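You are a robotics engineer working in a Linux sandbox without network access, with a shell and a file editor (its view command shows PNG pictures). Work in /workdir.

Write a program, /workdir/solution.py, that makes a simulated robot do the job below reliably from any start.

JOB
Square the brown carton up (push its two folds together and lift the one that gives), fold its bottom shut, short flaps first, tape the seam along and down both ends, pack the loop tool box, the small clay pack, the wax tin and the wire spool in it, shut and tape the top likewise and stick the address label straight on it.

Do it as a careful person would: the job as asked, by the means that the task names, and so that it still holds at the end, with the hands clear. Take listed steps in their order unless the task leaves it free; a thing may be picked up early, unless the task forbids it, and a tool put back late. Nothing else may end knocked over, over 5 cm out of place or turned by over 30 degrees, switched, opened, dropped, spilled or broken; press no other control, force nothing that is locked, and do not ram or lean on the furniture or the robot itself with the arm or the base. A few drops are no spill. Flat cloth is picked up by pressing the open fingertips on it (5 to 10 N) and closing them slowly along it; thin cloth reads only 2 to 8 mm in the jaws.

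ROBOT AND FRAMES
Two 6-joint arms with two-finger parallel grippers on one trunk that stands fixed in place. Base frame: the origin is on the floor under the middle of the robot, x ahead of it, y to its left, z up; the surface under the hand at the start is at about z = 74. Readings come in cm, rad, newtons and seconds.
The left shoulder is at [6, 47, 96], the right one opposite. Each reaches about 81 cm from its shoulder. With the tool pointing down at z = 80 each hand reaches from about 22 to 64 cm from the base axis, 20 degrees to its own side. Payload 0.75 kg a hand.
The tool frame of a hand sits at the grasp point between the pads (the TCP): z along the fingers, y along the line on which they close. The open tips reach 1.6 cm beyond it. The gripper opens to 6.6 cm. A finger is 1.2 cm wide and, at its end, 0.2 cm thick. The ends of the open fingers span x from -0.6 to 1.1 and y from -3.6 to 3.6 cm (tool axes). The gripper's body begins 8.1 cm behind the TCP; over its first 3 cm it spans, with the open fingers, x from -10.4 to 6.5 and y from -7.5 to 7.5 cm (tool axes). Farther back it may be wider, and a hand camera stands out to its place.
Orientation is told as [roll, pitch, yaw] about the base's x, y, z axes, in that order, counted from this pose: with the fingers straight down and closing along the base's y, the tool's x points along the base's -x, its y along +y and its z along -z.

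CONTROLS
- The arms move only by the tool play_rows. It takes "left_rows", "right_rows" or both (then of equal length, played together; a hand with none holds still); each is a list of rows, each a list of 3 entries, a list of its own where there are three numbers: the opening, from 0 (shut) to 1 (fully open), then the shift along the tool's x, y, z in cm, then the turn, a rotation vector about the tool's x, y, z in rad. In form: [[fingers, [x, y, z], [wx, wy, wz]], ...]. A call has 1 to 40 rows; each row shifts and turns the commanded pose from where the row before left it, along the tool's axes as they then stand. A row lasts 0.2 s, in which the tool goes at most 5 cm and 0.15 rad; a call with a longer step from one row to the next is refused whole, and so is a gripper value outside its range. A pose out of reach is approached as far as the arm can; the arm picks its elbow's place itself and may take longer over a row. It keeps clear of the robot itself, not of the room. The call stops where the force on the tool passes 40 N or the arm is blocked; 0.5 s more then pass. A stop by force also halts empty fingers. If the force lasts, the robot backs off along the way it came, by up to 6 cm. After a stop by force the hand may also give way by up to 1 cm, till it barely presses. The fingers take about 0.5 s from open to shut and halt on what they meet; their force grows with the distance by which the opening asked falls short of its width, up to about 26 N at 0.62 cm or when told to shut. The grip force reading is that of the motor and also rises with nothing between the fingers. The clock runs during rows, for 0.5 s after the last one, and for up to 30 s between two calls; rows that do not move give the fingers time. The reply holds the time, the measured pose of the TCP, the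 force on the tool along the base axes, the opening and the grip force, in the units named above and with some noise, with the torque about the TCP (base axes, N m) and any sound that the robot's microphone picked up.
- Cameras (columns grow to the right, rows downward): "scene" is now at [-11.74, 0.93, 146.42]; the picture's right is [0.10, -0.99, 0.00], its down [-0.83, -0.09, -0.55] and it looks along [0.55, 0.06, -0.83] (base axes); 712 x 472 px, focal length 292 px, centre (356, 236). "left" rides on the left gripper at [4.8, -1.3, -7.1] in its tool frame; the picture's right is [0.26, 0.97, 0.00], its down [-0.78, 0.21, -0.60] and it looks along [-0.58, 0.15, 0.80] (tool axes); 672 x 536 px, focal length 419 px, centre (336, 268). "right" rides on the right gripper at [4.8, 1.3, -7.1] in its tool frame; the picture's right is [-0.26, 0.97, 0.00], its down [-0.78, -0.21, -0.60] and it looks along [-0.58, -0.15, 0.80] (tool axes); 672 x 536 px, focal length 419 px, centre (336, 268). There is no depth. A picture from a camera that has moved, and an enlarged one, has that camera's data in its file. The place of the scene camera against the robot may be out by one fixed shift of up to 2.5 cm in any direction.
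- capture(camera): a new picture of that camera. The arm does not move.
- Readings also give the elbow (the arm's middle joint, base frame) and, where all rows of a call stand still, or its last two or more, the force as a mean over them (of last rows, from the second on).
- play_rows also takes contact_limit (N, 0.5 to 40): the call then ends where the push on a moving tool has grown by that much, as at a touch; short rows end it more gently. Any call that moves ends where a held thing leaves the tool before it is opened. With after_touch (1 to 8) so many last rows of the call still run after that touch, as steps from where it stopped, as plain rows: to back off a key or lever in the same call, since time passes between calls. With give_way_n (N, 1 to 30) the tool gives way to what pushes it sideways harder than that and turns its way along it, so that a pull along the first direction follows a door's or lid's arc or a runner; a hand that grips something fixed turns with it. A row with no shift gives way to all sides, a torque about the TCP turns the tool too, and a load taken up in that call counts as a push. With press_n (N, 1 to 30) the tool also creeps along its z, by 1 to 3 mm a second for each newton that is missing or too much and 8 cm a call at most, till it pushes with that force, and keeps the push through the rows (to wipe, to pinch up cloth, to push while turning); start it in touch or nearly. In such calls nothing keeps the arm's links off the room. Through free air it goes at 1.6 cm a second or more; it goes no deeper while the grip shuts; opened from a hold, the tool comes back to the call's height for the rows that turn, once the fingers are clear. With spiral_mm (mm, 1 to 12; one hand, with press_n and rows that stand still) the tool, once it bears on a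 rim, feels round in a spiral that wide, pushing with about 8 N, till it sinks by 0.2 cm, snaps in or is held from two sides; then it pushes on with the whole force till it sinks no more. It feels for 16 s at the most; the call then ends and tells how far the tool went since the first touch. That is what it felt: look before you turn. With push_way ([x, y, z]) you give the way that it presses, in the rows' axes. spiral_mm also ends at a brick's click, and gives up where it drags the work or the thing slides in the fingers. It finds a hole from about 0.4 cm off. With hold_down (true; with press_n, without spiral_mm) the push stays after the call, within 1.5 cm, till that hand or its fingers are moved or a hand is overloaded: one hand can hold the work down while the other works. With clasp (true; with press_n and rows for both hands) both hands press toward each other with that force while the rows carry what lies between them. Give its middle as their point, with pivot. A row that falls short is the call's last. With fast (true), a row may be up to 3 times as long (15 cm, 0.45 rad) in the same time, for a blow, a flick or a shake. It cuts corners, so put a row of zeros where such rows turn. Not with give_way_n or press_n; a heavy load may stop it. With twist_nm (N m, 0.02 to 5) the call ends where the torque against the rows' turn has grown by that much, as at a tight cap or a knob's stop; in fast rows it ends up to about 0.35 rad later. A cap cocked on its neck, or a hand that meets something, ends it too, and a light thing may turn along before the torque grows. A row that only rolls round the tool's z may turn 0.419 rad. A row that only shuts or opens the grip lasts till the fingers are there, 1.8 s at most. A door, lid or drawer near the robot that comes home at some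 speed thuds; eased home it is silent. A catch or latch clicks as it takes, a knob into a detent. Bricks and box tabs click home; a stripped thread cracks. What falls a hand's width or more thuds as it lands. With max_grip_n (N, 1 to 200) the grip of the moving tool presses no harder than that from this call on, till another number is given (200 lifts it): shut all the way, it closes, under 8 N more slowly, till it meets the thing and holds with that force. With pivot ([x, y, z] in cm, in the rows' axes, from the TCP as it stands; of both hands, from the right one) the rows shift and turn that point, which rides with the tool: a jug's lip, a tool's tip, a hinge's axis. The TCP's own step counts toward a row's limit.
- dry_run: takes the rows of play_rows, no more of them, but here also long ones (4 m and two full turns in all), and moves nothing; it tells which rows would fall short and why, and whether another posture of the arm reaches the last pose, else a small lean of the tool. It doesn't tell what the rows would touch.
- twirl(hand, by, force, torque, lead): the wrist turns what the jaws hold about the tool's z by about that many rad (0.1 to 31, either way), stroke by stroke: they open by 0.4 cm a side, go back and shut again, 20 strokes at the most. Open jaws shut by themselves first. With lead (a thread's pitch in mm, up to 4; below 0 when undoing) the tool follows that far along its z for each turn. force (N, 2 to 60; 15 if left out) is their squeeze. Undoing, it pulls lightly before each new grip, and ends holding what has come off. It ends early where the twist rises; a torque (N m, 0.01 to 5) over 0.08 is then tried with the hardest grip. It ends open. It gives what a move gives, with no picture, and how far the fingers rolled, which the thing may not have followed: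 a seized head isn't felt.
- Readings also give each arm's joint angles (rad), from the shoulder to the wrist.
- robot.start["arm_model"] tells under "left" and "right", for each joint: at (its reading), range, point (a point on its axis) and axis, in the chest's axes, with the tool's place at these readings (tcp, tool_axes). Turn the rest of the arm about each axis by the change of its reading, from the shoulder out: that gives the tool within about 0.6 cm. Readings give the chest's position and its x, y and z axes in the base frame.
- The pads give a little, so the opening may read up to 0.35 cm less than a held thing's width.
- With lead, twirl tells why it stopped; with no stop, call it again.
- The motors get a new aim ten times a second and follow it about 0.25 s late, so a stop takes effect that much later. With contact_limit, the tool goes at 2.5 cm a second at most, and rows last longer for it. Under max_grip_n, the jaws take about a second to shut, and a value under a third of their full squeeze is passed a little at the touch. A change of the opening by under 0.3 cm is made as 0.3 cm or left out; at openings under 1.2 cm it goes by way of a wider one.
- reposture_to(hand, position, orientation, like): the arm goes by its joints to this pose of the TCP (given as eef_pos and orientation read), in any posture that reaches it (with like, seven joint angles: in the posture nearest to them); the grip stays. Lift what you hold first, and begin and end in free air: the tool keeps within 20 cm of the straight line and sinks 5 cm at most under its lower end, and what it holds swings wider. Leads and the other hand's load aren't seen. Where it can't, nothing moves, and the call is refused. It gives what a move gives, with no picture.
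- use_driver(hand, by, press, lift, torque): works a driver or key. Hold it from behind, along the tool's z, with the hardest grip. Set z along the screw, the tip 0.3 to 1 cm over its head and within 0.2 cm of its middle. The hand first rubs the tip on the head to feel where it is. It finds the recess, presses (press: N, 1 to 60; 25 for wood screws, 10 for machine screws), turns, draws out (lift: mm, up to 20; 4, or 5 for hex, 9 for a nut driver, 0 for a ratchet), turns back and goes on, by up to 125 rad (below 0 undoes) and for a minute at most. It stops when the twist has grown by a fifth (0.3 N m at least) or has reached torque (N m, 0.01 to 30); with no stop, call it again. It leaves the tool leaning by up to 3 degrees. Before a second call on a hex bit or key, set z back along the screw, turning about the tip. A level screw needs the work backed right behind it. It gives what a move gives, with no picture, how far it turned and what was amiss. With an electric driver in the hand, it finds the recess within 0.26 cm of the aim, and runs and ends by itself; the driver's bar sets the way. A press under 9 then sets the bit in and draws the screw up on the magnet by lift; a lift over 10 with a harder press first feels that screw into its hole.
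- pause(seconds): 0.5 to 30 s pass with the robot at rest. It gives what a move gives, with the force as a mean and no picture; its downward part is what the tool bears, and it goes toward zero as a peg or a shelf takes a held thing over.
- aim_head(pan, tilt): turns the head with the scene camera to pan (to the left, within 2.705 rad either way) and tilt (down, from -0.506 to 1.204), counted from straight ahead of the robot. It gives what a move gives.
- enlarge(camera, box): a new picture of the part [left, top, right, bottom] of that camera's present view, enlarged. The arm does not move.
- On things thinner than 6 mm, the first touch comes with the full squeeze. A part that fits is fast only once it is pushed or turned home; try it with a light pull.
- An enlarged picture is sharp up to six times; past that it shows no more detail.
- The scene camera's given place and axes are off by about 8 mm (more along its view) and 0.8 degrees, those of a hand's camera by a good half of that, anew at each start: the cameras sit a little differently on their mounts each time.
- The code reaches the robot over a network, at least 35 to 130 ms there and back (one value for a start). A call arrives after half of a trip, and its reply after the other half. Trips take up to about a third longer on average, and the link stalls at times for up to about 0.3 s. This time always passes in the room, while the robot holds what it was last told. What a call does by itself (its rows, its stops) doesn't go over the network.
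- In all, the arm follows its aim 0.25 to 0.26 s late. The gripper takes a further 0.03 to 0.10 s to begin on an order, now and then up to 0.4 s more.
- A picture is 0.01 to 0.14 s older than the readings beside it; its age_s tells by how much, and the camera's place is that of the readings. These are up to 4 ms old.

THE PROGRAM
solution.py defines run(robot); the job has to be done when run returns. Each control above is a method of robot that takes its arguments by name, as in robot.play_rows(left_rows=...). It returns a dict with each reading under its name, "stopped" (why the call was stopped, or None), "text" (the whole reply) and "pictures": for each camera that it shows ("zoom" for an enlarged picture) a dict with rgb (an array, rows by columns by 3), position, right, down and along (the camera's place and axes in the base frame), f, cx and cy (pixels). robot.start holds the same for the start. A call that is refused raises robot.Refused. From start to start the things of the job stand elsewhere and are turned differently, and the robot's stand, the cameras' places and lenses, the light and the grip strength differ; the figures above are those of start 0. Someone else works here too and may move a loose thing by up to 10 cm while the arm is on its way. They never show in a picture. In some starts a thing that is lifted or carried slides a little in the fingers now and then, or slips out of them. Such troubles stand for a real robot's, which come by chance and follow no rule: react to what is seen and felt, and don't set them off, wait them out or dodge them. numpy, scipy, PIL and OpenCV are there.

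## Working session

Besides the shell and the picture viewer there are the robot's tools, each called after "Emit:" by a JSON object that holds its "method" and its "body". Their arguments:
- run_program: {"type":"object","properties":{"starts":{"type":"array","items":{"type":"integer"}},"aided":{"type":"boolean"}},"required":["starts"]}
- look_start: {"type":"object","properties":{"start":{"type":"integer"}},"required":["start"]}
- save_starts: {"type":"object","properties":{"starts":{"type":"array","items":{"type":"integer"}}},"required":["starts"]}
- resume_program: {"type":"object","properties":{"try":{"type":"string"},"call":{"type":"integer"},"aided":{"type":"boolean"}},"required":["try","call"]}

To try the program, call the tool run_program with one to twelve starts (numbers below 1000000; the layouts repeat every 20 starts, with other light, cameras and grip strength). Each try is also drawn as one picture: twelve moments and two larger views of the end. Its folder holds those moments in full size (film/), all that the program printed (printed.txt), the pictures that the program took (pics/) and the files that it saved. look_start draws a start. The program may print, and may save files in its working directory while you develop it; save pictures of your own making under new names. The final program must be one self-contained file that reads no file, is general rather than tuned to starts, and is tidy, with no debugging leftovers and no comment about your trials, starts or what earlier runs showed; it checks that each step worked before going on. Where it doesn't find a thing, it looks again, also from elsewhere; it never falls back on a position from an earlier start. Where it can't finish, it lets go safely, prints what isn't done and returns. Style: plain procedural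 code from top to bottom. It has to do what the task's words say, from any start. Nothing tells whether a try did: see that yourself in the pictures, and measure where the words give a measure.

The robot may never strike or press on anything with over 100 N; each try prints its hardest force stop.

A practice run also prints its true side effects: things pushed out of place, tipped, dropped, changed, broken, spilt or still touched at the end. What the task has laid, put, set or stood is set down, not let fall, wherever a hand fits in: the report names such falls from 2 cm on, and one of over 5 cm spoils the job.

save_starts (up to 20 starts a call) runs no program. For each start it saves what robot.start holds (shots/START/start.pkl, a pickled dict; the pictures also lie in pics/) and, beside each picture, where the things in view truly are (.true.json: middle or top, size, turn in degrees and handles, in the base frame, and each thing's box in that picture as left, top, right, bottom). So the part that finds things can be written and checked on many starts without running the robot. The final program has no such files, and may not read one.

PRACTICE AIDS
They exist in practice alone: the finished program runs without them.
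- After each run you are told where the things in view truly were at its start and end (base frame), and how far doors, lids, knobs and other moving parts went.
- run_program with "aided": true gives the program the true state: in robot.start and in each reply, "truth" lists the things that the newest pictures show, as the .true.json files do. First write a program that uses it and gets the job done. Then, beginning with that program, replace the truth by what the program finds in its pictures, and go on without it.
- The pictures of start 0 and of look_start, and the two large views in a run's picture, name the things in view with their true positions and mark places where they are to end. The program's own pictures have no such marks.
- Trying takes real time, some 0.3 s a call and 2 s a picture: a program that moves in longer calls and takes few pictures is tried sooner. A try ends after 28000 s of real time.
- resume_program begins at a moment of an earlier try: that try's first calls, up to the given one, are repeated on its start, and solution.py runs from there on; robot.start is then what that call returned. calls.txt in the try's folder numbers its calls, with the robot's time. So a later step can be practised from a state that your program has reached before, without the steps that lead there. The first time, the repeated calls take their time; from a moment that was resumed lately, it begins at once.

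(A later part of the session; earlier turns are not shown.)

```bash
cd /workdir; cat dev/front.py
```

```text
from job import *


# ---------------------------------------------------------------- surveying the table

def look_for_item(robot, name):
    last = [(*S['things'][name][:2], 13)] if name in S['things'] else []
    look_for(robot, name, lambda shot, *where: find_item(shot, name, *where), last + [(43, 21, 23), (42, 45, 22), (42, -20, 22)])


def look_for_label(robot):
    last = [(*S['things']['label'][:2], 12)] if 'label' in S['things'] else []
    look_for(robot, 'label', find_label, last + [(53, 16, 14), (48, 20, 24)])


def note_flat(place):
    S['flat'], S['things']['carton'] = place, (*place, LENGTH + WIDTH, WALL + 2 * FLAP, 0, 1.2)


def get_bearings(robot):
    note_flat(calibrate(robot))
    S['overview'] = take(robot, 'scene')
    S['edge'] = table_edge(S['overview'])
    S['station'] = vec(np.clip(S['edge'] + 6.5, 33.5, 37), -10.4, 13.5)
    return True


def survey(robot):
    look_for_gun(robot)
    S['gun home'] = S['gun']
    find_tub(close_up(robot, vec(46, -68, TABLE + 6), 20), 'right tub', (46, -69), 14)
    look_for_label(robot)
    shot = close_up(robot, vec(45, 25, TABLE), 29)
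    find_tub(shot, 'left tub', (46, 45), 14)
    for name in ITEMS:
        if not find_item(shot, name, (43, 21), 23):
            look_for_item(robot, name)
    plan_room()
    return True


# ---------------------------------------------------------------- picking the items
# The style of a grasp is the tool's lean along the item, its tilt across it and how far from the middle it grips.

USUAL = (16, 0, 0)


def in_hand(place, lean, tilt, slide):
    """The tool's pose on an item that lies at a place."""
    R = rz(place[2]) @ rx(tilt) @ leaning(vec(1, 0, 0), lean, vec(1, 0, 0))
    return at(placed(vec(slide - lean / 50, 0, 0.9 + abs(tilt) / 30), place), R)


def item_place(name):
    return vec(*S['things'][name][:3])


def item_opening(name, play=2.2):
    return min(1, (ITEMS[name][0][1] + play) / 6.6)


def over_item(p, R):
    """The pose from which the hand's camera sees the item that the given pose would grip."""
    return p + 11.5 * UP + 6 * unit(R[:, 0] * vec(1, 1, 0)), R


def grasp_merit(name, place, style):
    """Above zero where the left hand can reach an item at a place and fits in there."""
    p, R = in_hand(place, *style)
    reach = ease('left', [(p, R), (p + 9 * UP, R), over_item(p, R)])
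    if reach < 0:
        return reach - 5
    points = hull(p, R, item_opening(name))
    room = min(clearance(points, others(name)), points[:len(BODY_POINTS), 2].min() - TABLE)
    return min(room, 12 * reach, 1.8) + 0.1 * reach


def best_grasp(name, place, styles):
    """The merit, the place with the yaw that the hand takes, and the style of the best grasp."""
    turned = [place + vec(0, 0, angle) for angle in range(0, 360, 20 if ITEMS[name][0][2] else 180)]
    choices = [(grasp_merit(name, place, style), place, style) for place in turned for style in styles]
    return max(choices, key=lambda choice: choice[0] - np.abs(np.subtract(choice[2], USUAL)) @ vec(0.004, 0.025, 0.06))


def all_styles(name):
    spare = (ITEMS[name][0][0] - ITEMS[name][0][1]) / 2.1
    return [(lean, tilt, slide) for lean in (-25, -12, 0, 16, 30, 42, 52) for tilt in (-14, 0, 14)
            for slide in {-spare, -spare / 2, 0, spare / 2, spare}]


def sight_item(robot, name, styles):
    """Brings the left hand over an item, following it if it has been moved; gives its place and the style of the grasp."""
    for _ in range(4):
        merit, known, style = best_grasp(name, item_place(name), styles)
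        DEBUG(robot, 'grasp', name, known, merit, style)
        if merit < 0:
            break
        p, R = over_item(*in_hand(known, *style))
        S['left']['grip'] = item_opening(name)
        swing(robot, 'left', p + 7 * UP, R)
        move(robot, 'left', p)
        if not find_item(take(robot, 'left'), name, known, 12):
            look_for_item(robot, name)
        elif np.linalg.norm((item_place(name) - known)[:2]) < 1.5:
            place = item_place(name)
            place[2] = known[2] + (0 if ITEMS[name][0][2] else (place[2] - known[2] + 90) % 180 - 90)
            return place, style
    raise Mishap(f'the {name} lies where it cannot be gripped')


def pick(robot, name, styles):
    place, style = S['grasp'] = sight_item(robot, name, styles)
    p, R = in_hand(place, *style)
    move(robot, 'left', p + 10 * UP, R)
    move(robot, 'left', p + 4.5 * UP)
    settle(robot, 'left')
    shot = take(robot, 'left')
    there = covered(shot, item_colour(shot, name), [solid(S['things'][name], ITEMS[name][2])])[1]
    DEBUG(robot, 'item', name + ' there', there, shot)
    if there < 0.05:
        raise Mishap(f'the {name} has been moved')
    move(robot, 'left', p, step=0.7)
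    settle(robot, 'left', within=0.25, times=1)
    hold('left', name, 2)
    grip(robot, 'left', 0, 7, max_grip_n=12)
    DEBUG(None, 'width', 'left')
    if width('left') > ITEMS[name][0][1] + 0.7:
        hold('left', None)
        raise Mishap(f'the {name} is not held squarely')
    shift(robot, 'left', 5 * UP, step=1)


def release(robot, name):
    hold('left', None)
    grip(robot, 'left', item_opening(name, 1.3), 4, max_grip_n=200)


def set_down(robot, name, place, style, lift):
    """Carries the held item to a place, at least so high, and lets it go there."""
    p, R = in_hand(place, *style)
    shift(robot, 'left', max(0, p[2] + lift - S['left']['aim'][0][2]) * UP)
    swing(robot, 'left', p + lift * UP, R)
    move(robot, 'left', p + 1.5 * UP)
    settle(robot, 'left')
    move(robot, 'left', p - 0.15 * UP, step=0.4)
    S['things'][name] = (*place, *ITEMS[name][0])
    release(robot, name)
    shift(robot, 'left', 18 * UP)


# ---------------------------------------------------------------- making room

def packing_station():
    return S['station'] + vec(0, 3, -6.5)


def packing_merit(name, place):
    """The merit of the usual grasp when the carton stands ready to be packed."""
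    present, S['things']['carton'] = S['things']['carton'], (*packing_station(), 23, 23, 0, 17.5)
    merit = best_grasp(name, place, [USUAL])[0]
    S['things']['carton'] = present
    return merit


def out_of_the_way(thing):
    """How far a thing keeps from the room that the work on the carton needs."""
    return np.maximum(beside(S['room'], thing), S['room'][:, 2] - TABLE - thing[6]).min()


def free_place(name, start, style):
    """A place near by, out of the way of the work, where a held item can be set down and taken again."""
    size, choices = ITEMS[name][0], []
    footprint = solid((0, 0, 0, *size)) - TABLE * UP if size[2] else lattice(*np.outer((*size[:2], 0), (-0.5, 0.5)), spacing=1.5)
    tub = S['things'].get('left tub', (46, 37))
    for place in lattice((S['edge'] + 4, 58), (12, tub[1] + 2), (0, 0), spacing=2):
        for place in place + np.outer(range(0, 180, 180 if size[2] else 20), UP):
            points = placed(footprint, place)
            room = min(clearance(points, others(name)), points[:, 0].min() - S['edge'] + 1, out_of_the_way((*place, *size)) + 0.8)
            if room > 1.8 and (place[0] < tub[0] or place[1] < tub[1] - 9):
                choices.append((min(room, 4) - 0.04 * np.linalg.norm((place - start)[:2]), place))
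    for _, place in sorted(choices, key=first, reverse=True):
        merit, place, _ = best_grasp(name, place, [style])
        if min(merit, packing_merit(name, place)) > 0.9:
            return place
    return start


def drag_item(robot, name):
    """Draws an item a little way toward the left hand's easy reach, clear of the other things."""
    def merit(way):
        room = min(clearance(solid((*place + share * way, *ITEMS[name][0])), others(name)) for share in (0.5, 1))
        return min(room, 3) - 0.3 * np.linalg.norm((place + way)[:2] - (40, 24))

    place = item_place(name)
    drag(robot, 'left', name, max((8 * rz(angle)[:, 0] for angle in range(0, 360, 15)), key=merit))


def shift_item(robot, name):
    if best_grasp(name, item_place(name), all_styles(name))[0] < 0:
        return drag_item(robot, name)
    pick(robot, name, all_styles(name))
    start, style = S['grasp']
    goal = free_place(name, start, style)
    DEBUG(robot, 'goal', name, goal)
    room = min(clearance(np.vstack([solid((*place, *ITEMS[name][0])), hull(*in_hand(place, *style), 1)]) + 5 * UP, others(name))
               for place in np.linspace(start, goal, 12))
    set_down(robot, name, goal, style, 5 if room > 0.8 else 13)


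def make_room(robot):
    """Sets aside an item that is in the way, or that the hand could not take later; done when there is none."""
    park(robot, *HANDS)
    shot = close_up(robot, vec(45, 28, TABLE), 32)
    for name in ITEMS:
        if not find_item(shot, name, item_place(name), 12):
            look_for_item(robot, name)
    misplaced = [name for name in ITEMS if out_of_the_way(S['things'][name]) < 0.5 or packing_merit(name, item_place(name)) < 0.4]
    if misplaced:
        shift_item(robot, max(misplaced, key=lambda name: best_grasp(name, item_place(name), all_styles(name))[0]))
    return not misplaced


# ---------------------------------------------------------------- squaring the carton

def at_left_fold(flat, gap, height, lean, push=0):
    e = rz(flat[2])[:, 0]
    return *at(placed(vec(-18.5 - gap, 0, height), flat), leaning(-e, lean, e)), 0.75, push * e


def at_right_fold(flat, angle, gap, below, push=0):
    e, (c, s) = rz(flat[2])[:, 0], cos_sin(angle)
    return *at(placed(vec(4.1 + 15 * c + gap, 0, 15 * s - below), flat), leaning(e, 4, e)), 0.75, -push * e


def squaring_room(flat):
    """Points that the carton and the hands come to as it is squared."""
    sheet = lattice((-18.7, 18.7), (-12.6, 12.6), (0, 0))
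    wall = lattice((0, 10.6), (-12.6, 12.6), (0, 0)) @ [(-1, 0, 0.95), (0, 1, 0), UP] - vec(18.7, 0, 0)
    hands = [at_left_fold(flat, 1.3, 0, 20), at_left_fold(flat, 0.5, 0.2, 38), at_right_fold(flat, 0, 1.3, 0)]
    return np.vstack([placed(np.vstack([sheet, wall]), flat)] + [hull(*pose[:3]) for pose in hands])


def plan_room():
    """Chooses where the flat carton is to be squared, as far from the items as the gun and the feeder allow."""
    def merit(flat):
        room = clearance(squaring_room(flat), others('carton', *ITEMS))
        return 3 * min(room, 2) - 0.25 * abs(flat[1] + 18) - 0.4 * (flat[0] - near) - 0.1 * abs(flat[2] + 82)

    near = max(37.5, S['edge'] + 9)
    S['goal'] = max(lattice((near, near + 4), (-23, -9), (-20, -14), spacing=1) * vec(1, 1, 5), key=merit)
    sheet = lattice((-18.7, 18.7), (-12.6, 12.6), (0, 0))
    S['room'] = np.vstack([squaring_room(S['goal']), placed(lattice((-11, 11), (-14, 19), (0, 0)), S['station'])]
                          + [placed(sheet, place) for place in np.linspace(S['flat'], S['goal'], 5)[1:]])
    DEBUG(None, 'goal', 'flat', S['flat'], S['goal'], merit(S['goal']))


def slide_flat(robot):
    """Drags the flat carton to its goal under the right hand's fingertips; it turns only while it slides."""
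    def pressing(place, height, push):
        return *at(placed(vec(1, 0, height), place), rz(place[2] + 90) @ DOWN), 1, -push * UP

    for attempt in range(6):
        park(robot, *HANDS)
        note_flat(find_flat(robot, S['flat']))
        DEBUG(robot, 'goal', 'flat is', S['flat'])
        flat, goal = S['flat'], S['goal']
        if (np.abs(flat - goal) < vec(1, 1, 4) * (1 + attempt // 3)).all():
            return
        approach(robot, 'right', *pressing(flat, 3, 0)[:3], 12 * UP)
        play(robot, {'right': [pressing(flat, *key) for key in through([(3, 0), (0.9, 0), (0.9, 12)])]})
        strokes = 1 + int(abs(goal[2] - flat[2]) / 20)
        play(robot, {'right': [pressing(flat + (goal - flat) * t - vec(3, 0, 0) * np.sin(np.pi * strokes * t) ** 2, 0.9, 12)
                               for t in np.linspace(0, 1, 10 + 10 * strokes)]})
        DEBUG(robot, 'dragged', 'right', quiet=True)
        play(robot, {'right': [pressing(goal, *key) for key in through([(0.9, 12), (0.9, 0), (12, 0)])]})
    raise Mishap('the flat carton could not be brought to a free place')


def push_open(robot, start, squeeze):
    """Pushes the folds together and lifts the right one, from an angle till the walls are past upright."""
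    def both(keys, count):
        keys = through(keys, count)
        play(robot, {'left': [at_left_fold(flat, gap + (lean - 20) / 45, height + (lean - 20) / 70, lean, push)
                              for _, gap, _, height, lean, push in keys],
                     'right': [at_right_fold(flat, angle, gap, below, push) for angle, gap, below, _, _, push in keys]})

    flat, angle = S['flat'], max(35, start + 15)
    approach(robot, 'left', *at_left_fold(flat, 1.4, 1.2, 20)[:3], 13 * UP)
    approach(robot, 'right', *at_right_fold(flat, start, 1.4, -1.2)[:3], 13 * UP)
    squeezed, lifted = (start + 2, 0, 0.6, -0.05, 20, squeeze), (angle, 0, 0.6, -0.05, 20, 10)
    both([(start, 1.4, -1.2, 1.2, 20, 0), (start, 1.4, 0.2, -0.05, 20, 0), (start, 0, 0.2, -0.05, 20, 0), squeezed], 5)
    DEBUG(robot, 'squeezed', *HANDS, quiet=True)
    both([squeezed, (start + 10, *squeezed[1:]), lifted], 8)
    DEBUG(robot, 'lifted', *HANDS, quiet=True)
    span = np.linalg.norm(at_right_fold(flat, angle, 0, 0.6)[0] - at_left_fold(flat, 0, 0, 4)[0])
    if np.linalg.norm(tip('right') - tip('left')) > span + 1.2:
        both([lifted, (start, 0, 0.2, -0.05, 20, 8), (start, 1.5, 0, 0, 20, 0), (start, 1.5, -14, 14, 20, 0)], 6)
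        raise Mishap('the fold has not given')
    both([lifted, (angle + 20, 0, 1.3, -0.05, 38, 5), (angle + 40, 0, 1.5, -0.05, 38, 3), (100, 0, 1.5, -0.05, 38, 3)], 8)
    DEBUG(robot, 'upright', *HANDS, quiet=True)


def overbend(robot):
    """With the right fingers on the upper right fold, leans the walls far over to the left and eases them back."""
    e = rz(S['flat'][2])[:, 0]
    R = leaning(-e, 22, e)

    def on_fold(angle, gap, below):
        c, s = cos_sin(angle)
        return placed(vec(3.5 + 15 * c + gap, 0, 15 * s + 0.6 - below), S['flat']) - R @ vec(-0.4, 0, 0.3), R, 0.75, np.zeros(3)

    play(robot, {'right': line(S['right']['aim'], on_fold(103, 0, 1)[:2], 0.5, 0.06)})
    S['left']['push'] = np.zeros(3)
    shift(robot, 'left', 7 * UP - 5 * e)
    shift(robot, 'left', 14 * UP - 8 * e)
    play(robot, {'right': [on_fold(*key) for key in through([(103, 0, 1), (135, 0, 0.6), (130, 0.3, 0), (100, 0.3, 0), (68, 0.3, 0)], 7)]})
    shift(robot, 'right', 3 * e + 12 * UP)


def work_creases(robot, start):
    """With the upper right fold between the open jaws, leans the walls over as far as they go, so that they come to rest square."""
    e, n = rz(S['flat'][2])[:, :2].T

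    def astride(angle, beside, below):
        lean, gap = np.interp(angle, [100, 144], [36, 15]), 3.5
        (c, s), (_, top), (_, side) = cos_sin(angle), cos_sin(angle + lean), cos_sin(lean)
        point = vec(3.7 + 15 * c + beside, 0, 15 * s + 0.45 - below) - gap / 2 / s * vec(top + side * c, 0, side * s)
        return at(placed(point, S['flat']), leaning(e, lean, -n), gap / 6.6)

    approach(robot, 'right', *astride(start, 1.5, -1.2), 6 * UP)
    keys = [(start, 1.5, -1.2), (start + 5, 0, -0.7), (100, 0, -0.6), (120, 0, 0), (133, 0, 0.05), (143, 0, 0.1)]
    play(robot, {'right': [astride(*key) for key in through(keys, 8)]})
    DEBUG(robot, 'pressed', 'right')
    note(robot.pause(seconds=3))
    play(robot, {'right': [astride(*key) for key in through([keys[-1], (120, 0, -0.2), (90, 0.5, -0.7), (90, 3, -7)], 7)]})


def wall_angle(robot):
    """Looks at the lying carton; gives the angle to which its walls have risen."""
    def offset(skew):
        return 7.5 + HALF_WIDTH * cos_sin(skew)[1]

    park(robot, *HANDS)
    shot = close_up(robot, vec(*S['flat'][:2], TABLE + 6), 27)
    guesses = [vec(*beyond(S['flat'], -offset(skew)) + vec(0, 0, 90), skew, 0, 0, 0, 0) for skew in (-80, -55, -15)]
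    S['carton'] = max((fit_carton(shot, guess, 'lying', range(4)) for guess in guesses), key=lambda fit: fit[1] + fit[2])[0]
    DEBUG(robot, 'carton', S['carton'], 0, 0, shot)
    note_flat(beyond(S['carton'][:3] - vec(0, 0, 90), offset(S['carton'][SKEW])))
    return 90 + S['carton'][SKEW]


def square_up(robot):
    """Opens the carton, or goes on bending its creases; done when it rests square."""
    angle = wall_angle(robot) if S['attempt'] else 0
    if angle < 10:
        slide_flat(robot)
        push_open(robot, 0, (20, 24, 17, 27)[S['attempt'] % 4])
        overbend(robot)
    elif angle < 55:
        push_open(robot, angle, 5)
        overbend(robot)
    elif angle < 83:
        work_creases(robot, angle)
    return angle >= 83


def stand_up(robot):
    """Takes the lying carton by its upper near flap and stands it on its other end."""
    if S['attempt']:
        find_stance(robot, ('lying', 4, 0), ('on flaps', 3, 0))
    if S['stance'] == 'on flaps':
        return True
    look_at_carton(robot)
    e, n = rz(S['carton'][YAW] - 90)[:, :2].T
    hinge = carton_panels(S['carton'], 'lying')[3, 0] - WALL / 2 * n
    lean = turn(-np.radians(15) * e)
    start, R = hinge - 5.6 * lean @ n + 1.5 * e, lean @ axes(rz(10) @ n, x=e)
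    place = S['station'] + vec(3, -2.5, 1.5)
    goal, yaw = placed(vec(7.5, -1.5, 25), place), place[YAW] - S['carton'][YAW]
    approach(robot, 'right', start - 7 * R[:, 2] - 1.6 * UP, R, 0.9, 9.6 * UP)
    move(robot, 'right', start, step=1)
    settle(robot, 'right')
    pinch_flap(robot, 'right')
    play(robot, {'right': [(start + (goal - start) * t + 9 * np.sin(np.pi * t ** 0.7) * UP, rz(yaw * t) @ turn(-np.radians(75) * t * e) @ R)
                           for t in np.linspace(0, 1, 25)[1:]]})
    shift(robot, 'right', -2.2 * UP, step=0.5)
    let_go(robot, 'right')
    S['stance'], S['carton'] = 'on flaps', vec(*place, -5, 0, 0, 0, 0)
    look_at_carton(robot, NEAR, FAR)
    return True
```

```bash
cd /workdir; sed -n 1,330p dev/vision.py
```

```text
from motion import *

LENGTH, WIDTH, WALL, SHORT_WALL, FLAP, BOARD = 22.0, 15.0, 9.6, 8.8, 7.62, 0.35
LENS = {'left': vec(4.8, -1.3, -7.1), 'right': vec(4.8, 1.3, -7.1)}
FACING = {'left': axes([-0.58, 0.15, 0.8], x=[0.26, 0.97, 0]), 'right': axes([-0.58, -0.15, 0.8], x=[-0.26, 0.97, 0])}


# ---------------------------------------------------------------- pictures

def camera_pose(camera, shot, offset=None, mount=None):
    """Where a camera truly was for a picture, given the errors of the joints and of its mount."""
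    place, R = shot['position'], axes(shot['along'], x=shot['right'])
    mount = S[camera]['mount'] if mount is None else mount
    if camera == 'scene':
        return place + mount[:3], turn(mount[3:]) @ R
    offset = S[camera]['offset'] if offset is None else offset
    (p0, R0), (p1, R1) = shot['tool'], fk(camera, shot['joints'] + offset)
    return p1 + R1 @ (R0.T @ (place - p0) + mount[:3]), R1 @ turn(mount[3:]) @ R0.T @ R


def take(robot, camera, box=None):
    if camera in HANDS:
        note(robot.pause(seconds=0.5))
    if box is None:
        shot = dict(note(robot.capture(camera=camera))['pictures'][camera])
    else:
        shot = dict(note(robot.enlarge(camera=camera, box=box))['pictures']['zoom'])
    if camera in HANDS:
        shot.update(tool=read_pose(camera), joints=read_joints(camera))
    shot['pose'] = camera_pose(camera, shot)
    return shot


def project(shot, points, at=None):
    place, R = shot['pose'] if at is None else at
    d = (np.asarray(points, float) - place) @ R
    return shot['f'] * d[..., :2] / np.maximum(d[..., 2:], 0.5) + vec(shot['cx'], shot['cy'])


def close_up(robot, centre, radius):
    """An enlarged picture of the scene camera round a point."""
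    whole = S['overview']
    u, v = project(whole, centre)
    r = radius * whole['f'] / ((centre - whole['pose'][0]) @ whole['pose'][1][:, 2])
    rows, columns = whole['rgb'].shape[:2]
    box = np.clip([u - 1.5 * r, v - r, u + 1.5 * r, v + r], 0, [columns, rows, columns, rows])
    return take(robot, 'scene', [int(b) for b in box])


def plan_view(shot, image, z, centre, radius):
    """An image as if all lay at height z and was seen from above, and the place of each half centimetre in it."""
    steps = np.arange(-radius, radius, 0.5)
    grid = np.stack(np.meshgrid(centre[0] + steps, centre[1] + steps, z, indexing='ij'), -1)[:, :, 0]
    uv = project(shot, grid).astype(np.float32) - 0.5
    return cv2.remap(image, uv[..., 0], uv[..., 1], cv2.INTER_LINEAR, borderValue=np.nan), grid


def find_edges(shot, channel, points, along, inward, reach, at=None, least=0.06):
    """Seeks the step in a channel across each point of a model's edges: image points, normals, found."""
    uv = project(shot, points, at)
    tangent = project(shot, points + 0.1 * along, at) - uv
    normal = tangent[:, ::-1] * vec(-1, 1) / np.linalg.norm(tangent, axis=1, keepdims=True)
    normal *= -np.sign(((project(shot, points + 0.1 * inward, at) - uv) * normal).sum(1, keepdims=True))
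    steps = np.arange(-reach - 2, reach + 2.01, 0.25)
    probes = uv[:, None] + steps[None, :, None] * normal[:, None] - 0.5
    values = map_coordinates(channel, [probes[..., 1], probes[..., 0]], order=1, cval=np.nan)
    steps = steps[4:-4]
    fall = np.nan_to_num(values[:, :-8] - values[:, 8:]) * (1 - 0.3 * np.abs(steps) / reach)
    peak = fall.max(1, keepdims=True)
    near = np.clip(fall.argmax(1)[:, None] + np.arange(-4, 5), 0, len(steps) - 1)
    share = np.maximum(np.take_along_axis(fall, near, 1) - 0.5 * peak, 0) + 1e-9
    return uv + normal * ((steps[near] * share).sum(1) / share.sum(1))[:, None], normal, peak[:, 0] > least


def edge_points(edges, spacing=1.2):
    """Points, directions and inward directions along edges given as (from, to, inward)."""
    rows = []
    for a, b, inward in np.array(edges, float):
        count = max(2, int(np.linalg.norm(b - a) / spacing))
        rows += [(a + (b - a) * t, unit(b - a), inward) for t in np.arange(1, count + 1) / (count + 1)]
    return np.array(rows).transpose(1, 0, 2)


def climb(score, x, steps, halvings):
    """Pattern search for the greatest score; a step of zero keeps that value fixed."""
    x, best = np.array(x, float), score(x)
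    for size in 0.5 ** np.arange(halvings + 1):
        for _ in range(12):
            start = x
            for step in np.diag(steps)[np.nonzero(steps)[0]] * size:
                best, x = max([(best, x)] + [(score(y), y) for y in (x + step, x - step)], key=first)
            if x is start:
                break
            best, x = max([(best, x), (score(2 * x - start), 2 * x - start)], key=first)
    return x, best


def paint(shot, image, solids, value):
    """Fills the outlines of convex solids, each given by its corners."""
    for corners in solids:
        uv = np.clip(project(shot, corners) - 0.5, -3000, 3000)
        cv2.fillConvexPoly(image, cv2.convexHull((16 * uv).astype(np.int32)), value, shift=4)
    return image


def covered(shot, image, solids, covers=()):
    """The sum and the mean of an image over the outlines of some solids, less those of some others."""
    mask = paint(shot, paint(shot, np.zeros(image.shape, np.uint8), solids, 1), covers, 0)
    mean = cv2.mean(image, mask)[0]
    return mean * cv2.countNonZero(mask), mean


def balanced(shot):
    """The picture in units of the grey table's colour."""
    grid = np.stack(np.meshgrid(np.arange(30, 62), np.arange(-40, 42), TABLE), -1).reshape(-1, 3)
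    rgb = cv2.GaussianBlur(shot['rgb'].astype(np.float32), (0, 0), 0.8)
    uv = project(shot, grid).astype(int)
    some = rgb[tuple(uv[((uv >= 0) & (uv < rgb.shape[1::-1])).all(1)].T[::-1])]
    grey = some[np.ptp(some, axis=1) < 0.28 * some.mean(1)]
    if len(grey) < 20:
        return rgb / 90
    level = grey.mean(1)
    return rgb / np.median(grey[np.abs(level / np.percentile(level, 72, method='nearest') - 1.05) < 0.2], axis=0)


def ramp(image, low, high):
    return np.clip(2 * (image - low) / (high - low) - 1, -1, 1).astype(np.float32)


def colours(shot):
    """For each colour, an image that runs from -1 where it is surely absent to 1 where it surely is."""
    if 'colours' not in shot:
        rgb = balanced(shot)
        level = rgb.mean(2)
        r, g, b = np.moveaxis(rgb / (level[..., None] + 0.15), 2, 0)
        bright, warm = ramp(level, 1.35, 1.75), ramp(r - b, 0.12, 0.28)
        red, green = ramp(r - 1.7 * g, 0, 0.5), ramp(g - np.maximum(r, b), 0.1, 0.3)
        blue = np.minimum(ramp(b - np.maximum(r, g), 0.15, 0.45), ramp(rgb[..., 2], 0.4, 0.8))
        shot['colours'] = dict(
            red=np.maximum(red, np.minimum(bright, 0)), green=np.maximum(green, np.minimum(bright, 0)),
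            blue=np.maximum(blue, np.minimum(bright, 0)),
            orange=np.maximum(ramp(r - b, 0.85, 1.2), -np.clip((level - 0.3) / 0.25, 0.1, 1)),
            cream=np.minimum(np.maximum(bright, np.minimum(warm, 0.5)), -np.maximum(green, ramp(r - 2.2 * g, 0, 0.5))),
            white=np.minimum(ramp(level, 0.4, 2), ramp(r - b, 0.6, 0.3)),
            pale=np.minimum(np.minimum(ramp(r - b, 0.6, 0.4), -green), ramp(shot['rgb'].mean(2), 40, 80)),
            yellow=np.minimum(ramp(g - b, 0.5, 0.8), ramp(r - g, 0.6, 0.4)),
            brown=np.maximum(ramp(r - b, 0.2, 0.5), -np.clip((level - 0.35) / 0.25, 0.1, 1)),
            shades=np.dstack([np.log(level + 0.1), 0.7 * (r - b)]))
    return shot['colours']


# ---------------------------------------------------------------- the flat carton and the calibration

def flat_model(place):
    """The edges of the flaps that lie on top of the flat carton at (x, y, yaw) of its middle."""
    edges, half, slot = [], (LENGTH + WIDTH) / 2, 0.27
    for s in (1, -1):
        for a, b, root, za, zb in ((WIDTH - half + slot, half - slot, WALL / 2, 1.22, 1.22),
                                   (slot - half, WIDTH - half - slot, SHORT_WALL / 2, 0.71, 1.21)):
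            near, far = s * root, s * (root + FLAP)
            edges += [((a, near, za), (a, far, za), (1, 0, 0)), ((b, near, zb), (b, far, zb), (-1, 0, 0)),
                      ((a, far, za), (b, far, zb), (0, -s, 0))]
    points, along, inward = edge_points(edges) @ rz(place[2]).T
    return points + vec(place[0], place[1], TABLE), along, inward


def spot_flat(shot, guess=(42, -15, -90), radius=45, turns=90):
    """The rough (x, y, yaw) of the flat carton in a picture, or None."""
    rgb = cv2.GaussianBlur(shot['rgb'].astype(np.float32), (0, 0), 1.5)
    warmth = np.where(rgb.sum(2) > 60, (rgb[..., 0] - rgb[..., 2]) / (rgb.sum(2) + 40), np.nan)
    brown, grid = plan_view(shot, warmth, TABLE + 1, guess, radius)
    if np.isfinite(brown).sum() < 3000:
        return None
    score = np.nan_to_num(ramp(brown - np.nanpercentile(brown, 15), 0.05, 0.11))
    u, v = np.meshgrid(*[np.arange(-26, 26.1, 0.5)] * 2, indexing='ij')
    best = (0, None)
    for yaw in guess[2] + np.arange(-turns, turns, 2):
        c, s = cos_sin(yaw)
        out = np.maximum(np.abs(c * u + s * v) - (LENGTH + WIDTH) / 2, np.abs(c * v - s * u) - WALL / 2 - FLAP)
        shape = ((out < 0) * 1.0 - (out >= 0) * (out < 3)).astype(np.float32)
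        match = cv2.filter2D(score, -1, shape, borderType=cv2.BORDER_CONSTANT)
        k = np.unravel_index(match.argmax(), match.shape)
        if match[k] > best[0]:
            best = (match[k], vec(*grid[k][:2], yaw))
    return best[1] if best[0] > 2000 else None


def redness(shot):
    return (shot['rgb'][..., 0].astype(np.float32) - shot['rgb'][..., 2]) / 300


def find_flat(robot, guess):
    for radius in (23, 34):
        shot = close_up(robot, vec(*guess[:2], TABLE), radius)
        place = spot_flat(shot, guess, radius + 17, 2 * radius)
        if place is None:
            continue
        for reach in (14, 8):
            uv, normal, found = find_edges(shot, redness(shot), *flat_model(place), reach)
            place = least_squares(lambda x: ((project(shot, flat_model(x)[0]) - uv) * normal).sum(1) * found, place,
                                  loss='cauchy', f_scale=reach / 2).x
        if found.sum() > 50:
            return place
    raise Mishap('the flat carton was not found')


def flat_sighting(shot, rough):
    """Matches the flat carton's edges in a picture from a camera whose place is only roughly known."""
    rough = spot_flat(shot, rough, 32, 14)
    if rough is None:
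        return None
    model, (place, R), x = flat_model(rough), shot['pose'], np.zeros(6)
    for reach in (16, 10, 6, 4, 3, 3):
        uv, normal, found = find_edges(shot, redness(shot), *model, reach, (place + x[:3], turn(x[3:] / 30) @ R))

        def misfit(x):
            return ((project(shot, model[0], (place + x[:3], turn(x[3:] / 30) @ R)) - uv) * normal).sum(1)
        x = least_squares(lambda x: np.r_[misfit(x)[found], x * (1 if reach > 8 else 0.1)], x, loss='cauchy', f_scale=max(0.3, reach / 8)).x
    found &= np.abs(misfit(x)) < 1
    return (uv, normal, found) if found.sum() > 60 else None


def viewpoints(hand, centre, count):
    """Reachable poses from which a hand's camera sees a point, with the wrist in many postures."""
    dice, pool = np.random.default_rng(0), []
    for _ in range(1500):
        sight = unit([dice.uniform(-0.6, 0.8), dice.uniform(-0.3, 1.2) * SIGN[hand], -1])
        R = axes(sight, x=[0.3, 1, 0.1]) @ rz(dice.uniform(0, 360)) @ rx(-9) @ FACING[hand].T
        p = centre - sight * dice.uniform(32, 42) - R @ LENS[hand]
        q = ik(hand, p, R)
        free = p[2] > TABLE + 20 and 22 < p[0] < 52 and np.linalg.norm((p - SHOULDER[hand])[:2]) > 27
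        if free and slack(q) > 0.15 and q[4] < 1.7 and abs(q[3]) < 1.6 and abs(q[5]) < 2.5:
            pool.append((q, p, R))
    chosen = pool[:1]
    while len(chosen) < count:
        chosen.append(max(pool, key=lambda a: min(np.linalg.norm((a[0] - b[0]) * vec(2, 2, 1, 1, 2, 1)) for b in chosen)))
    return [(p, R) for _, p, R in sorted(chosen, key=lambda a: a[0][5])]


def gather_views(robot, rough):
    centre = vec(rough[0], rough[1], TABLE + 1)
    views = [('scene', close_up(robot, centre, 21))]
    for hand in HANDS:
        for p, R in viewpoints(hand, centre, 9):
            try:
                swing(robot, hand, p, R)
            except (Mishap, robot.Refused):
                rest(hand)
                continue
            views.append((hand, take(robot, hand)))
        park(robot, hand)
    return views


def fit_errors(views, rough):
    """The errors of the joints and cameras, and the flat carton's place, that best explain the views."""
    def unpack(y):
        errors = {'scene': dict(mount=np.r_[1.5 * y[24:27], np.radians(0.6) * y[27:30]])}
        for hand, z in zip(HANDS, (y[:12], y[12:24])):
            errors[hand] = dict(offset=np.radians([0.7, 0.4, 0.4, 3, 3, 3]) * z[:6],
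                                mount=np.r_[FACING[hand] @ (vec(0.3, 0.3, 0.8) * z[6:9]), np.radians(0.3) * z[9:]])
        return errors, rough + vec(3, 3, 5) * y[30:]

    def distances(y):
        errors, place = unpack(y)
        points = flat_model(place)[0]
        return [((project(shot, points, camera_pose(camera, shot, **errors[camera])) - seen[0]) * seen[1]).sum(1)[seen[2]]
                if seen else np.zeros(0) for (camera, shot), seen in zip(views, sightings)]

    def misfit(y, scale):
        d = np.concatenate(distances(y))
        return np.r_[y, np.sign(d) * scale * np.sqrt(np.log1p((d / scale) ** 2)) / 5]

    sightings, y = [flat_sighting(shot, rough) for _, shot in views], np.zeros(33)
    for scale in (40, 8, 3):
        y = least_squares(misfit, y, args=(scale,), ftol=1e-4).x
    for reach in (8, 4):
        errors, place = unpack(y)
        sightings = [find_edges(shot, redness(shot), *flat_model(place), reach, camera_pose(camera, shot, **errors[camera]))
                     for camera, shot in views]
        y = least_squares(misfit, y, args=(reach / 3,), ftol=1e-4).x
    matched = [camera for (camera, _), d in zip(views, distances(y)) if (np.abs(d) < 2.5).sum() > 50]
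    return (*unpack(y), 'scene' in matched and min(matched.count(hand) for hand in HANDS) >= 5)


def calibrate(robot):
    """Finds the errors of both arms and all three cameras from views of the flat carton; gives its place."""
    S['scene'] = dict(mount=np.zeros(6))
    park(robot, *HANDS)
    note(robot.aim_head(pan=(-0.05, -0.17, 0.15)[S['attempt'] % 3], tilt=0.85))
    S['overview'] = take(robot, 'scene')
    rough = spot_flat(S['overview'])
    if rough is None:
        raise Mishap('the flat carton was not found')
    rough = find_flat(robot, rough)
    views = gather_views(robot, rough)
    if np.abs(find_flat(robot, rough) - rough).max() > 1.2:
        raise Mishap('the flat carton has been moved')
    errors, place, good = fit_errors(views, rough)
    if not good:
        raise Mishap('the views of the flat carton do not agree')
    for camera in errors:
        S[camera].update(errors[camera])
    S['overview']['pose'] = camera_pose('scene', S['overview'])
    park(robot, *HANDS)
    return place


# ---------------------------------------------------------------- the things on the table
# A size is (length, width, rounding, height); a thing is its place (x, y, yaw) followed by its size.
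# An item has a size, a colour and the height at which that colour begins.

ITEMS = {'loop tool box': ((13, 3.8, 0, 2.4), 'green', 0), 'clay pack': ((9, 4.5, 0, 3.2), 'cream', 0),
         'wire spool': ((4.8, 4.8, 2.4, 3.4), 'blue', 3.1), 'wax tin': ((5.1, 5.1, 2.55, 2.6), 'red', 0)}
TUB, FEEDER, LABEL = (11.8, 11.8, 5.9, 11.1), (12, 12, 0, 7.5), (11.4, 7.6, 0, 7.5)
CORNERS = np.array([(a, b) for a in (-1, 1) for b in (-1, 1)])
CIRCLE = np.array(cos_sin(np.arange(0, 360, 15))).T


def placed(points, place):
    return points @ rz(place[2]).T + vec(*place[:2], TABLE)


def beyond(place, ahead, aside=0):
    return vec(*place[:3]) + rz(place[2]) @ vec(ahead, aside, 0)


def beside(points, thing):
    """How far points lie outside a thing's footprint."""
    x, y, yaw, length, wide, rounding = thing[:6]
```

```bash
cd /workdir; sed -n 330,600p dev/vision.py
```

```text
    x, y, yaw, length, wide, rounding = thing[:6]
    local = np.abs((points[..., :2] - vec(x, y)) @ rz(yaw)[:2, :2]) - vec(length, wide) / 2 + rounding
    return np.linalg.norm(np.maximum(local, 0), axis=-1) + np.minimum(local.max(-1), 0) - rounding


def clearance(points, names):
    return min(np.maximum(beside(points, S['things'][name]), points[:, 2] - TABLE - S['things'][name][6]).min() for name in names)


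def others(*names):
    return [name for name in S['things'] if name not in names]


def prism(outline, low, high):
    return np.vstack([np.c_[outline, np.full(len(outline), z)] for z in (low, high)])


def solid(thing, foot=0):
    """The corners of a block, or of a can if it has a rounding."""
    length, wide, rounding, high = thing[3:]
    return placed(prism(CIRCLE * rounding if rounding else CORNERS * vec(length, wide) / 2, foot, high), thing)


def spot(shot, image, size, z, centre, radius, hollow=99):
    """How well a footprint at height z fills a colour that ends round it, and the place where it does so best."""
    reach = int(np.hypot(*size[:2])) + 7
    view, grid = plan_view(shot, image, z, centre, radius + reach / 2)
    patch, found = np.stack(np.meshgrid(*[np.arange(-reach, reach + 1) / 2] * 2, indexing='ij'), -1), []
    for yaw in range(-80, 100, 180 if size[2] else 10):
        out = beside(patch, (0, 0, yaw, *size))
        inside, ring = (out < 0) & (out > -hollow), (out > 0.7) & (out < 3)
        match = cv2.filter2D(np.nan_to_num(view, nan=-0.3), -1, (inside / inside.sum() - ring / ring.sum()) / 2)
        match = match[reach:-reach, reach:-reach]
        k = np.unravel_index(match.argmax(), match.shape)
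        found.append((match[k], vec(*grid[reach:, reach:][k][:2], yaw)))
    return max(found, key=first)


def fit_solids(shot, image, solids, guess, turns=True):
    return climb(lambda x: covered(shot, image, solids(x))[0], guess, vec(1, 1, 6 * turns), 4)[0]


def in_sight(shot, colour, names):
    """A colour, made neutral where the carton or some other things may hide it."""
    hidden = [solid(np.add(thing, (0, 0, 0, 1, 1, 0.5 * (thing[5] > 0), 0.3)), 7 * (name == 'label'))
              for name, thing in S['things'].items() if name in names]
    hidden += [solid(S['things']['carton'])] if S['stance'] == 'lying' else list(carton_corners(S['carton'], S['stance']))
    return paint(shot, colours(shot)[colour].copy(), hidden, -0.1)


def item_colour(shot, name):
    return in_sight(shot, ITEMS[name][1], ('left tub', 'label', 'roll', 'handle'))


def find_item(shot, name, centre, radius):
    def parts(place):
        return [solid((*place, *size), foot)]

    (size, _, foot), image = ITEMS[name], item_colour(shot, name)
    match, place = spot(shot, image, size, TABLE + 0.7 * size[3] + 0.3 * foot, centre, radius)
    place = fit_solids(shot, image, parts, place, not size[2])
    found = match > 0.42 and covered(shot, image, parts(place))[1] > 0.2
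    if found:
        S['things'][name] = (*place, *size)
    DEBUG(None, 'item', name, match, shot, covered(shot, image, parts(place))[1])
    return found


def spot_label(shot, centre, radius, height, least=0.5):
    """The place of a label that lies level at a height over the table, or None."""
    white = colours(shot)['white']
    match, place = spot(shot, white, LABEL, TABLE + height, centre, radius)
    DEBUG(None, 'note', 'label match', 100 * match, place)
    return fit_solids(shot, white, lambda x: [solid((*x, *LABEL[:3], height), height)], place) if match > least else None


def find_label(shot, centre, radius):
    place = spot_label(shot, centre, radius, LABEL[3])
    if place is not None:
        S['things'].update(label=(*place, *LABEL), feeder=(*beyond(place, 2), *FEEDER))
    DEBUG(None, 'item', 'label', 1, shot)
    return place is not None


def find_tub(shot, name, centre, radius):
    match, place = spot(shot, colours(shot)['yellow'], TUB, TABLE + TUB[3], centre, radius, hollow=1)
    DEBUG(None, 'note', name, 100 * match, place)
    if match > 0.25:
        S['things'][name] = (*place, *TUB)


def table_edge(shot):
    """The x of the table's front edge: its brown rim, or the robot's own deck where that hides it."""
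    view, grid = plan_view(shot, colours(shot)['brown'], TABLE, (28, 15), 30)
    brown = np.nanpercentile(view[44:76], 35, axis=1)
    return grid[44 + brown.argmax(), 0, 0] + 1 if brown.max() > 0 else 22


# ---------------------------------------------------------------- seeing the tape gun
# Its axes: x up its handle from the grip, y toward its roll, z toward its side plate. Its place is that of its roll.
# It lies on its plate; after a fall it may lie plate up or stand on edge. A stance is how far it is raised and rolled.

ROLL, ROLL_SIZE = vec(-8.6, 2.6, -0.6), (10.5, 10.5, 5.25, 5.3)
GUN = (prism(ROLL[:2] + 5.25 * CIRCLE, -3, 1.8), prism(vec(3.95, -0.1) + CORNERS * vec(6.25, 1), -2.1, 0.9),
       prism([(-12, -1.5), (-18.5, -1.9), (-19.7, -3.2), (-18.5, -4.4)], -3, 1.8),
       prism([(-0.8, -1.5), (-0.8, 4.2), (-11.5, 4.2), (-19.7, -2.5), (-18.5, -4)], 2.1, 2.3))
GUN_STANCES = ((0, 0), (0, 180), (-21, 90), (15, 90), (49, 90), (186, 90))


def gun_pose(place, raised=0, rolled=0):
    """The pose of the gun on the table with its roll over a place, its handle raised and its plate rolled off the table by some angles."""
    R = rz(place[2]) @ ry(raised) @ DOWN @ rx(rolled)
    return vec(*(place[:2] - R[:2] @ ROLL), TABLE - (np.vstack(GUN) @ R[2]).min()), R


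def spot_roll(shot, centre, radius):
    return spot(shot, in_sight(shot, 'orange', ()), ROLL_SIZE, TABLE + 4, centre, radius)[1] * vec(1, 1, 0)


def find_gun(shots, centre, radius, stances=GUN_STANCES, yaws=range(-180, 180, 12)):
    """Fits the gun's orange roll, red handle and orange roller to some pictures, as far as its plate does not hide them."""
    def shown(state, parts=slice(3)):
        p, R = gun_pose(state[:3], *state[3:])
        solids = [p + part @ R.T for part in GUN]
        return np.array([covered(shot, orange, solids[parts], solids[3:] if (shot['pose'][0] - p) @ R[:, 2] > 2.3 else ())
                         for shot, orange in zip(shots, oranges)])

    def score(state):
        return shown(state)[:, 0] @ pixels * (0.97 if state[4] else 1)

    roll, oranges, fits = spot_roll(shots[0], centre, radius), [in_sight(shot, 'orange', ()) for shot in shots], []
    pixels = [np.sum((roll + TABLE * UP - shot['pose'][0]) ** 2) / shot['f'] ** 2 for shot in shots]
    for raised, rolled in stances:
        guesses = [vec(*roll + step, raised, rolled) for step in product((-4, 0, 4), (-4, 0, 4), yaws)]
        fits += [climb(score, guess, vec(2, 2, 6, 8 * (rolled == 90), 0), 4) for guess in sorted(guesses, key=score)[-3:]]
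    state, _ = max(fits, key=lambda fit: fit[1])
    match = min(shown(state, slice(k, k + 1))[:, 1].max() for k in (0, 1))
    if match > 0.25:
        S['gun'], S['gun stance'] = state[:3], tuple(state[3:])
        S['things'].update(roll=(*state[:3], *ROLL_SIZE[:3], 10.5 if state[4] == 90 else 5.3),
                           handle=(*beyond(state, -12.55, -2.7), 12.5, 2, 0, 4.4))
    DEBUG(None, 'gun', match, shots, fits)
    return match > 0.25


def handle_in_hand(shot):
    """From the outline of the held gun's red handle: its slant in the jaws, and the place of its near face's lower end."""
    r, g, b = np.moveaxis(cv2.GaussianBlur(shot['rgb'].astype(float), (0, 0), 0.8), 2, 0)
    red, rows, (p, R), sides = r - 2 * g + b, np.arange(160), shot['tool'], []
    _, labels, stats, _ = cv2.connectedComponentsWithStats(np.uint8(red > 0.25 * r + 5)[rows])
    if stats[1:, cv2.CC_STAT_AREA].max(initial=0) < 8000:
        return None
    handle = labels == 1 + stats[1:, cv2.CC_STAT_AREA].argmax()
    for side, columns in ((1, handle.argmax(1)), (-1, red.shape[1] - 1 - handle[:, ::-1].argmax(1))):
        near = np.clip(columns[:, None] - side * np.arange(-3, 16), 1, red.shape[1] - 2)
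        rise = np.maximum(side * (red[rows[:, None], near + 1] - red[rows[:, None], near - 1]), 0.01) ** 8
        sides.append(theilslopes((near * rise).sum(1) / rise.sum(1), rows, method='joint')[:2])
    rows = np.arange(160, len(red))
    middle = np.polyval(np.mean(sides, 0), rows)
    last = np.append(map_coordinates(red - 0.45 * r, [rows, middle], order=1)[:-1] < 0, True).argmax()
    facing, lens = R.T @ axes(shot['along'], x=shot['right']), R.T @ (shot['position'] - p)

    def ray(column, row):
        return facing @ vec(column - shot['cx'], row - shot['cy'], shot['f'])

    planes = [unit(np.cross(ray(start, 0), ray(start + 100 * slope, 100))) for slope, start in sides]
    along, between, end = np.cross(*planes), planes[0] - planes[1], ray(middle[last], rows[last])
    slant = np.degrees(np.arctan(along[2] / along[0]))
    return slant, ry(slant) @ (lens + 2.3 * end / abs(end @ between))


# ---------------------------------------------------------------- the opened carton
# Its state is its place, its skew and the angles of the four upper flaps, counted inward from upright.

HALF_LENGTH, HALF_WIDTH = 11.15, 7.65
X, Y, YAW, SKEW, NEAR, FAR, LEFT_END, RIGHT_END = range(8)
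HALF_RIM = np.array([(1, t, 1, 0) for t in np.linspace(-0.9, 0.9, 7)] + [(t, 1, 0, 1) for t in np.linspace(-0.94, 0.94, 18)])
RIM = np.vstack([HALF_RIM, -HALF_RIM])


def carton_panels(state, stance):
    """Middle and half sides of each wall and flap. The carton is 'lying', 'on flaps' or 'on bottom'."""
    c, s = cos_sin(state[SKEW])
    along, across, panels = vec(0, 1, 0), vec(c, s, 0), []
    sides = ((-HALF_WIDTH * across, along, NEAR), (HALF_WIDTH * across, -along, FAR),
             (HALF_LENGTH * along, across, LEFT_END), (-HALF_LENGTH * along, -across, RIGHT_END))
    for middle, way, flap in sides:
        half, high = (HALF_LENGTH, WALL / 2) if flap in (NEAR, FAR) else (HALF_WIDTH, SHORT_WALL / 2)
        panels.append((middle, half * way, high * UP))
        for k, angle in ((1, state[flap]), (-1, 90 * (stance == 'on bottom'))):
            c, s = cos_sin(angle)
            reach = FLAP / 2 * (k * c * UP + s * vec(way[1], -way[0], 0))
            panels.append((middle + k * high * UP + reach, (half - 0.35) * way, reach))
    height = {'lying': HALF_WIDTH * across[0] + 0.2, 'on flaps': WALL / 2 + FLAP, 'on bottom': WALL / 2 + 0.2}[stance]
    panels = np.array(panels) @ (rz(state[YAW]) @ ry(-90 * (stance == 'lying'))).T
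    panels[:, 0] += vec(state[X], state[Y], TABLE + height)
    return panels


def carton_corners(state, stance):
    panels = carton_panels(state, stance)
    return panels[:, :1] + CORNERS @ panels[:, 1:]


def carton_edges(shot, panels):
    """Image points and outward normals of the panels' outlines, where no other panel hides them."""
    eye, middle, sides = shot['pose'][0], panels[:, 0], panels[:, 1:]
    units = sides / np.linalg.norm(sides, axis=2, keepdims=True)
    normal = np.cross(units[:, 0], units[:, 1])
    points, out, along = middle[:, None] + RIM[:, :2] @ sides, RIM[:, 2:] @ units, RIM[:, :1:-1] @ units
    sideways = np.cross(along, points - eye)
    sideways *= np.sign((sideways * out).sum(2, keepdims=True))
    points = points + BOARD / 2 * normal[:, None] * np.sign((sideways * normal[:, None]).sum(2, keepdims=True))
    rays = points.reshape(-1, 3) - eye
    t = ((middle - eye) * normal).sum(1) / (rays @ normal.T + 1e-9)
    hits = eye + t[..., None] * rays[:, None] - middle
    inside = (np.abs(np.einsum('npk,pak->npa', hits, units)) < np.linalg.norm(sides, axis=2) + 0.1).all(2)
    own = np.repeat(np.eye(len(panels), dtype=bool), len(RIM), axis=0)
    seen = ~(inside & (t < 0.997) & ~own).any(1)
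    uv = project(shot, eye + rays[seen])
    tangent = project(shot, eye + rays[seen] + 0.1 * along.reshape(-1, 3)[seen]) - uv
    return uv, tangent[:, ::-1] * vec(-1, 1) / np.linalg.norm(tangent, axis=1, keepdims=True)


def fit_carton(shot, guess, stance, free):
    """The state that best fits the carton's outline and edges, the share of those edges that show, and how brown it is."""
    brown, shades = colours(shot)['brown'], colours(shot)['shades']
    near_card = cv2.dilate((brown > 0.5).astype(np.float32), np.ones((7, 7)))[..., None]
    pixel = np.linalg.norm(vec(guess[X], guess[Y], 85) - shot['pose'][0]) / shot['f']

    def slopes(blur):
        return (np.dstack(np.gradient(cv2.GaussianBlur(shades, (0, 0), blur), axis=(1, 0))) * 2.5 * blur * near_card).astype(np.float32)

    def outline(state):
        return covered(shot, brown, carton_corners(state, stance))

    def edges(state, slope):
        uv, normal = carton_edges(shot, carton_panels(state, stance))
        g = cv2.remap(slope, (uv - 0.5).astype(np.float32)[None], None, cv2.INTER_LINEAR)[0].reshape(-1, 2, 2)
        step = np.linalg.norm((g * normal[..., None]).sum(1), axis=1)
        return step / (step + 0.15)

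    def score(state, slope):
        return (edges(state, slope) - 0.25).sum() + 1.5 * pixel ** 2 * outline(state)[0]

    index, rough, fine = np.arange(8), slopes(3), slopes(1.5)
    steps = vec(1, 1, 3, 3, 8, 8, 8, 8) * np.isin(index, free)
    state = climb(lambda x: outline(x)[0], guess, 3 * steps * (index < (4 if stance == 'lying' else 3)), 2)[0]
    for _ in range(2):
        for flap in index[NEAR:][steps[NEAR:] > 0]:
            options = [np.where(index == flap, angle, state) for angle in range(-48, 103, 5)]
            state = max(options, key=lambda x: score(x, rough) - 0.1 * abs(x[flap] - guess[flap]))
        state = climb(lambda x: score(x, rough), state, steps / 2, 1)[0]
    state = climb(lambda x: score(x, fine), state, steps / 4, 2)[0]
    return state, edges(state, fine).mean(), outline(state)[1]


def shows_tape(shot, points, across):
    """Whether the card is clearly more orange at each of some points than to both sides of it."""
    def tint(offsets):
        u, v = np.moveaxis(project(shot, points[:, None] + np.outer(offsets, across)) - 0.5, 2, 0)
        red, green = (map_coordinates(shot['rgb'][..., k] + 3.0, [v, u], order=1) for k in (0, 1))
        return np.median(np.log(red / green), axis=1)

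    DEBUG(None, 'tint', shot, points, across, 10 * (tint(np.linspace(-1.2, 1.2, 9)) - tint((-6, -5, -4, 4, 5, 6))))
    return (tint(np.linspace(-1.2, 1.2, 9)) - tint((-6, -5, -4, 4, 5, 6)) > 0.12).all()


def DEBUG(robot, *a, **k): pass
```

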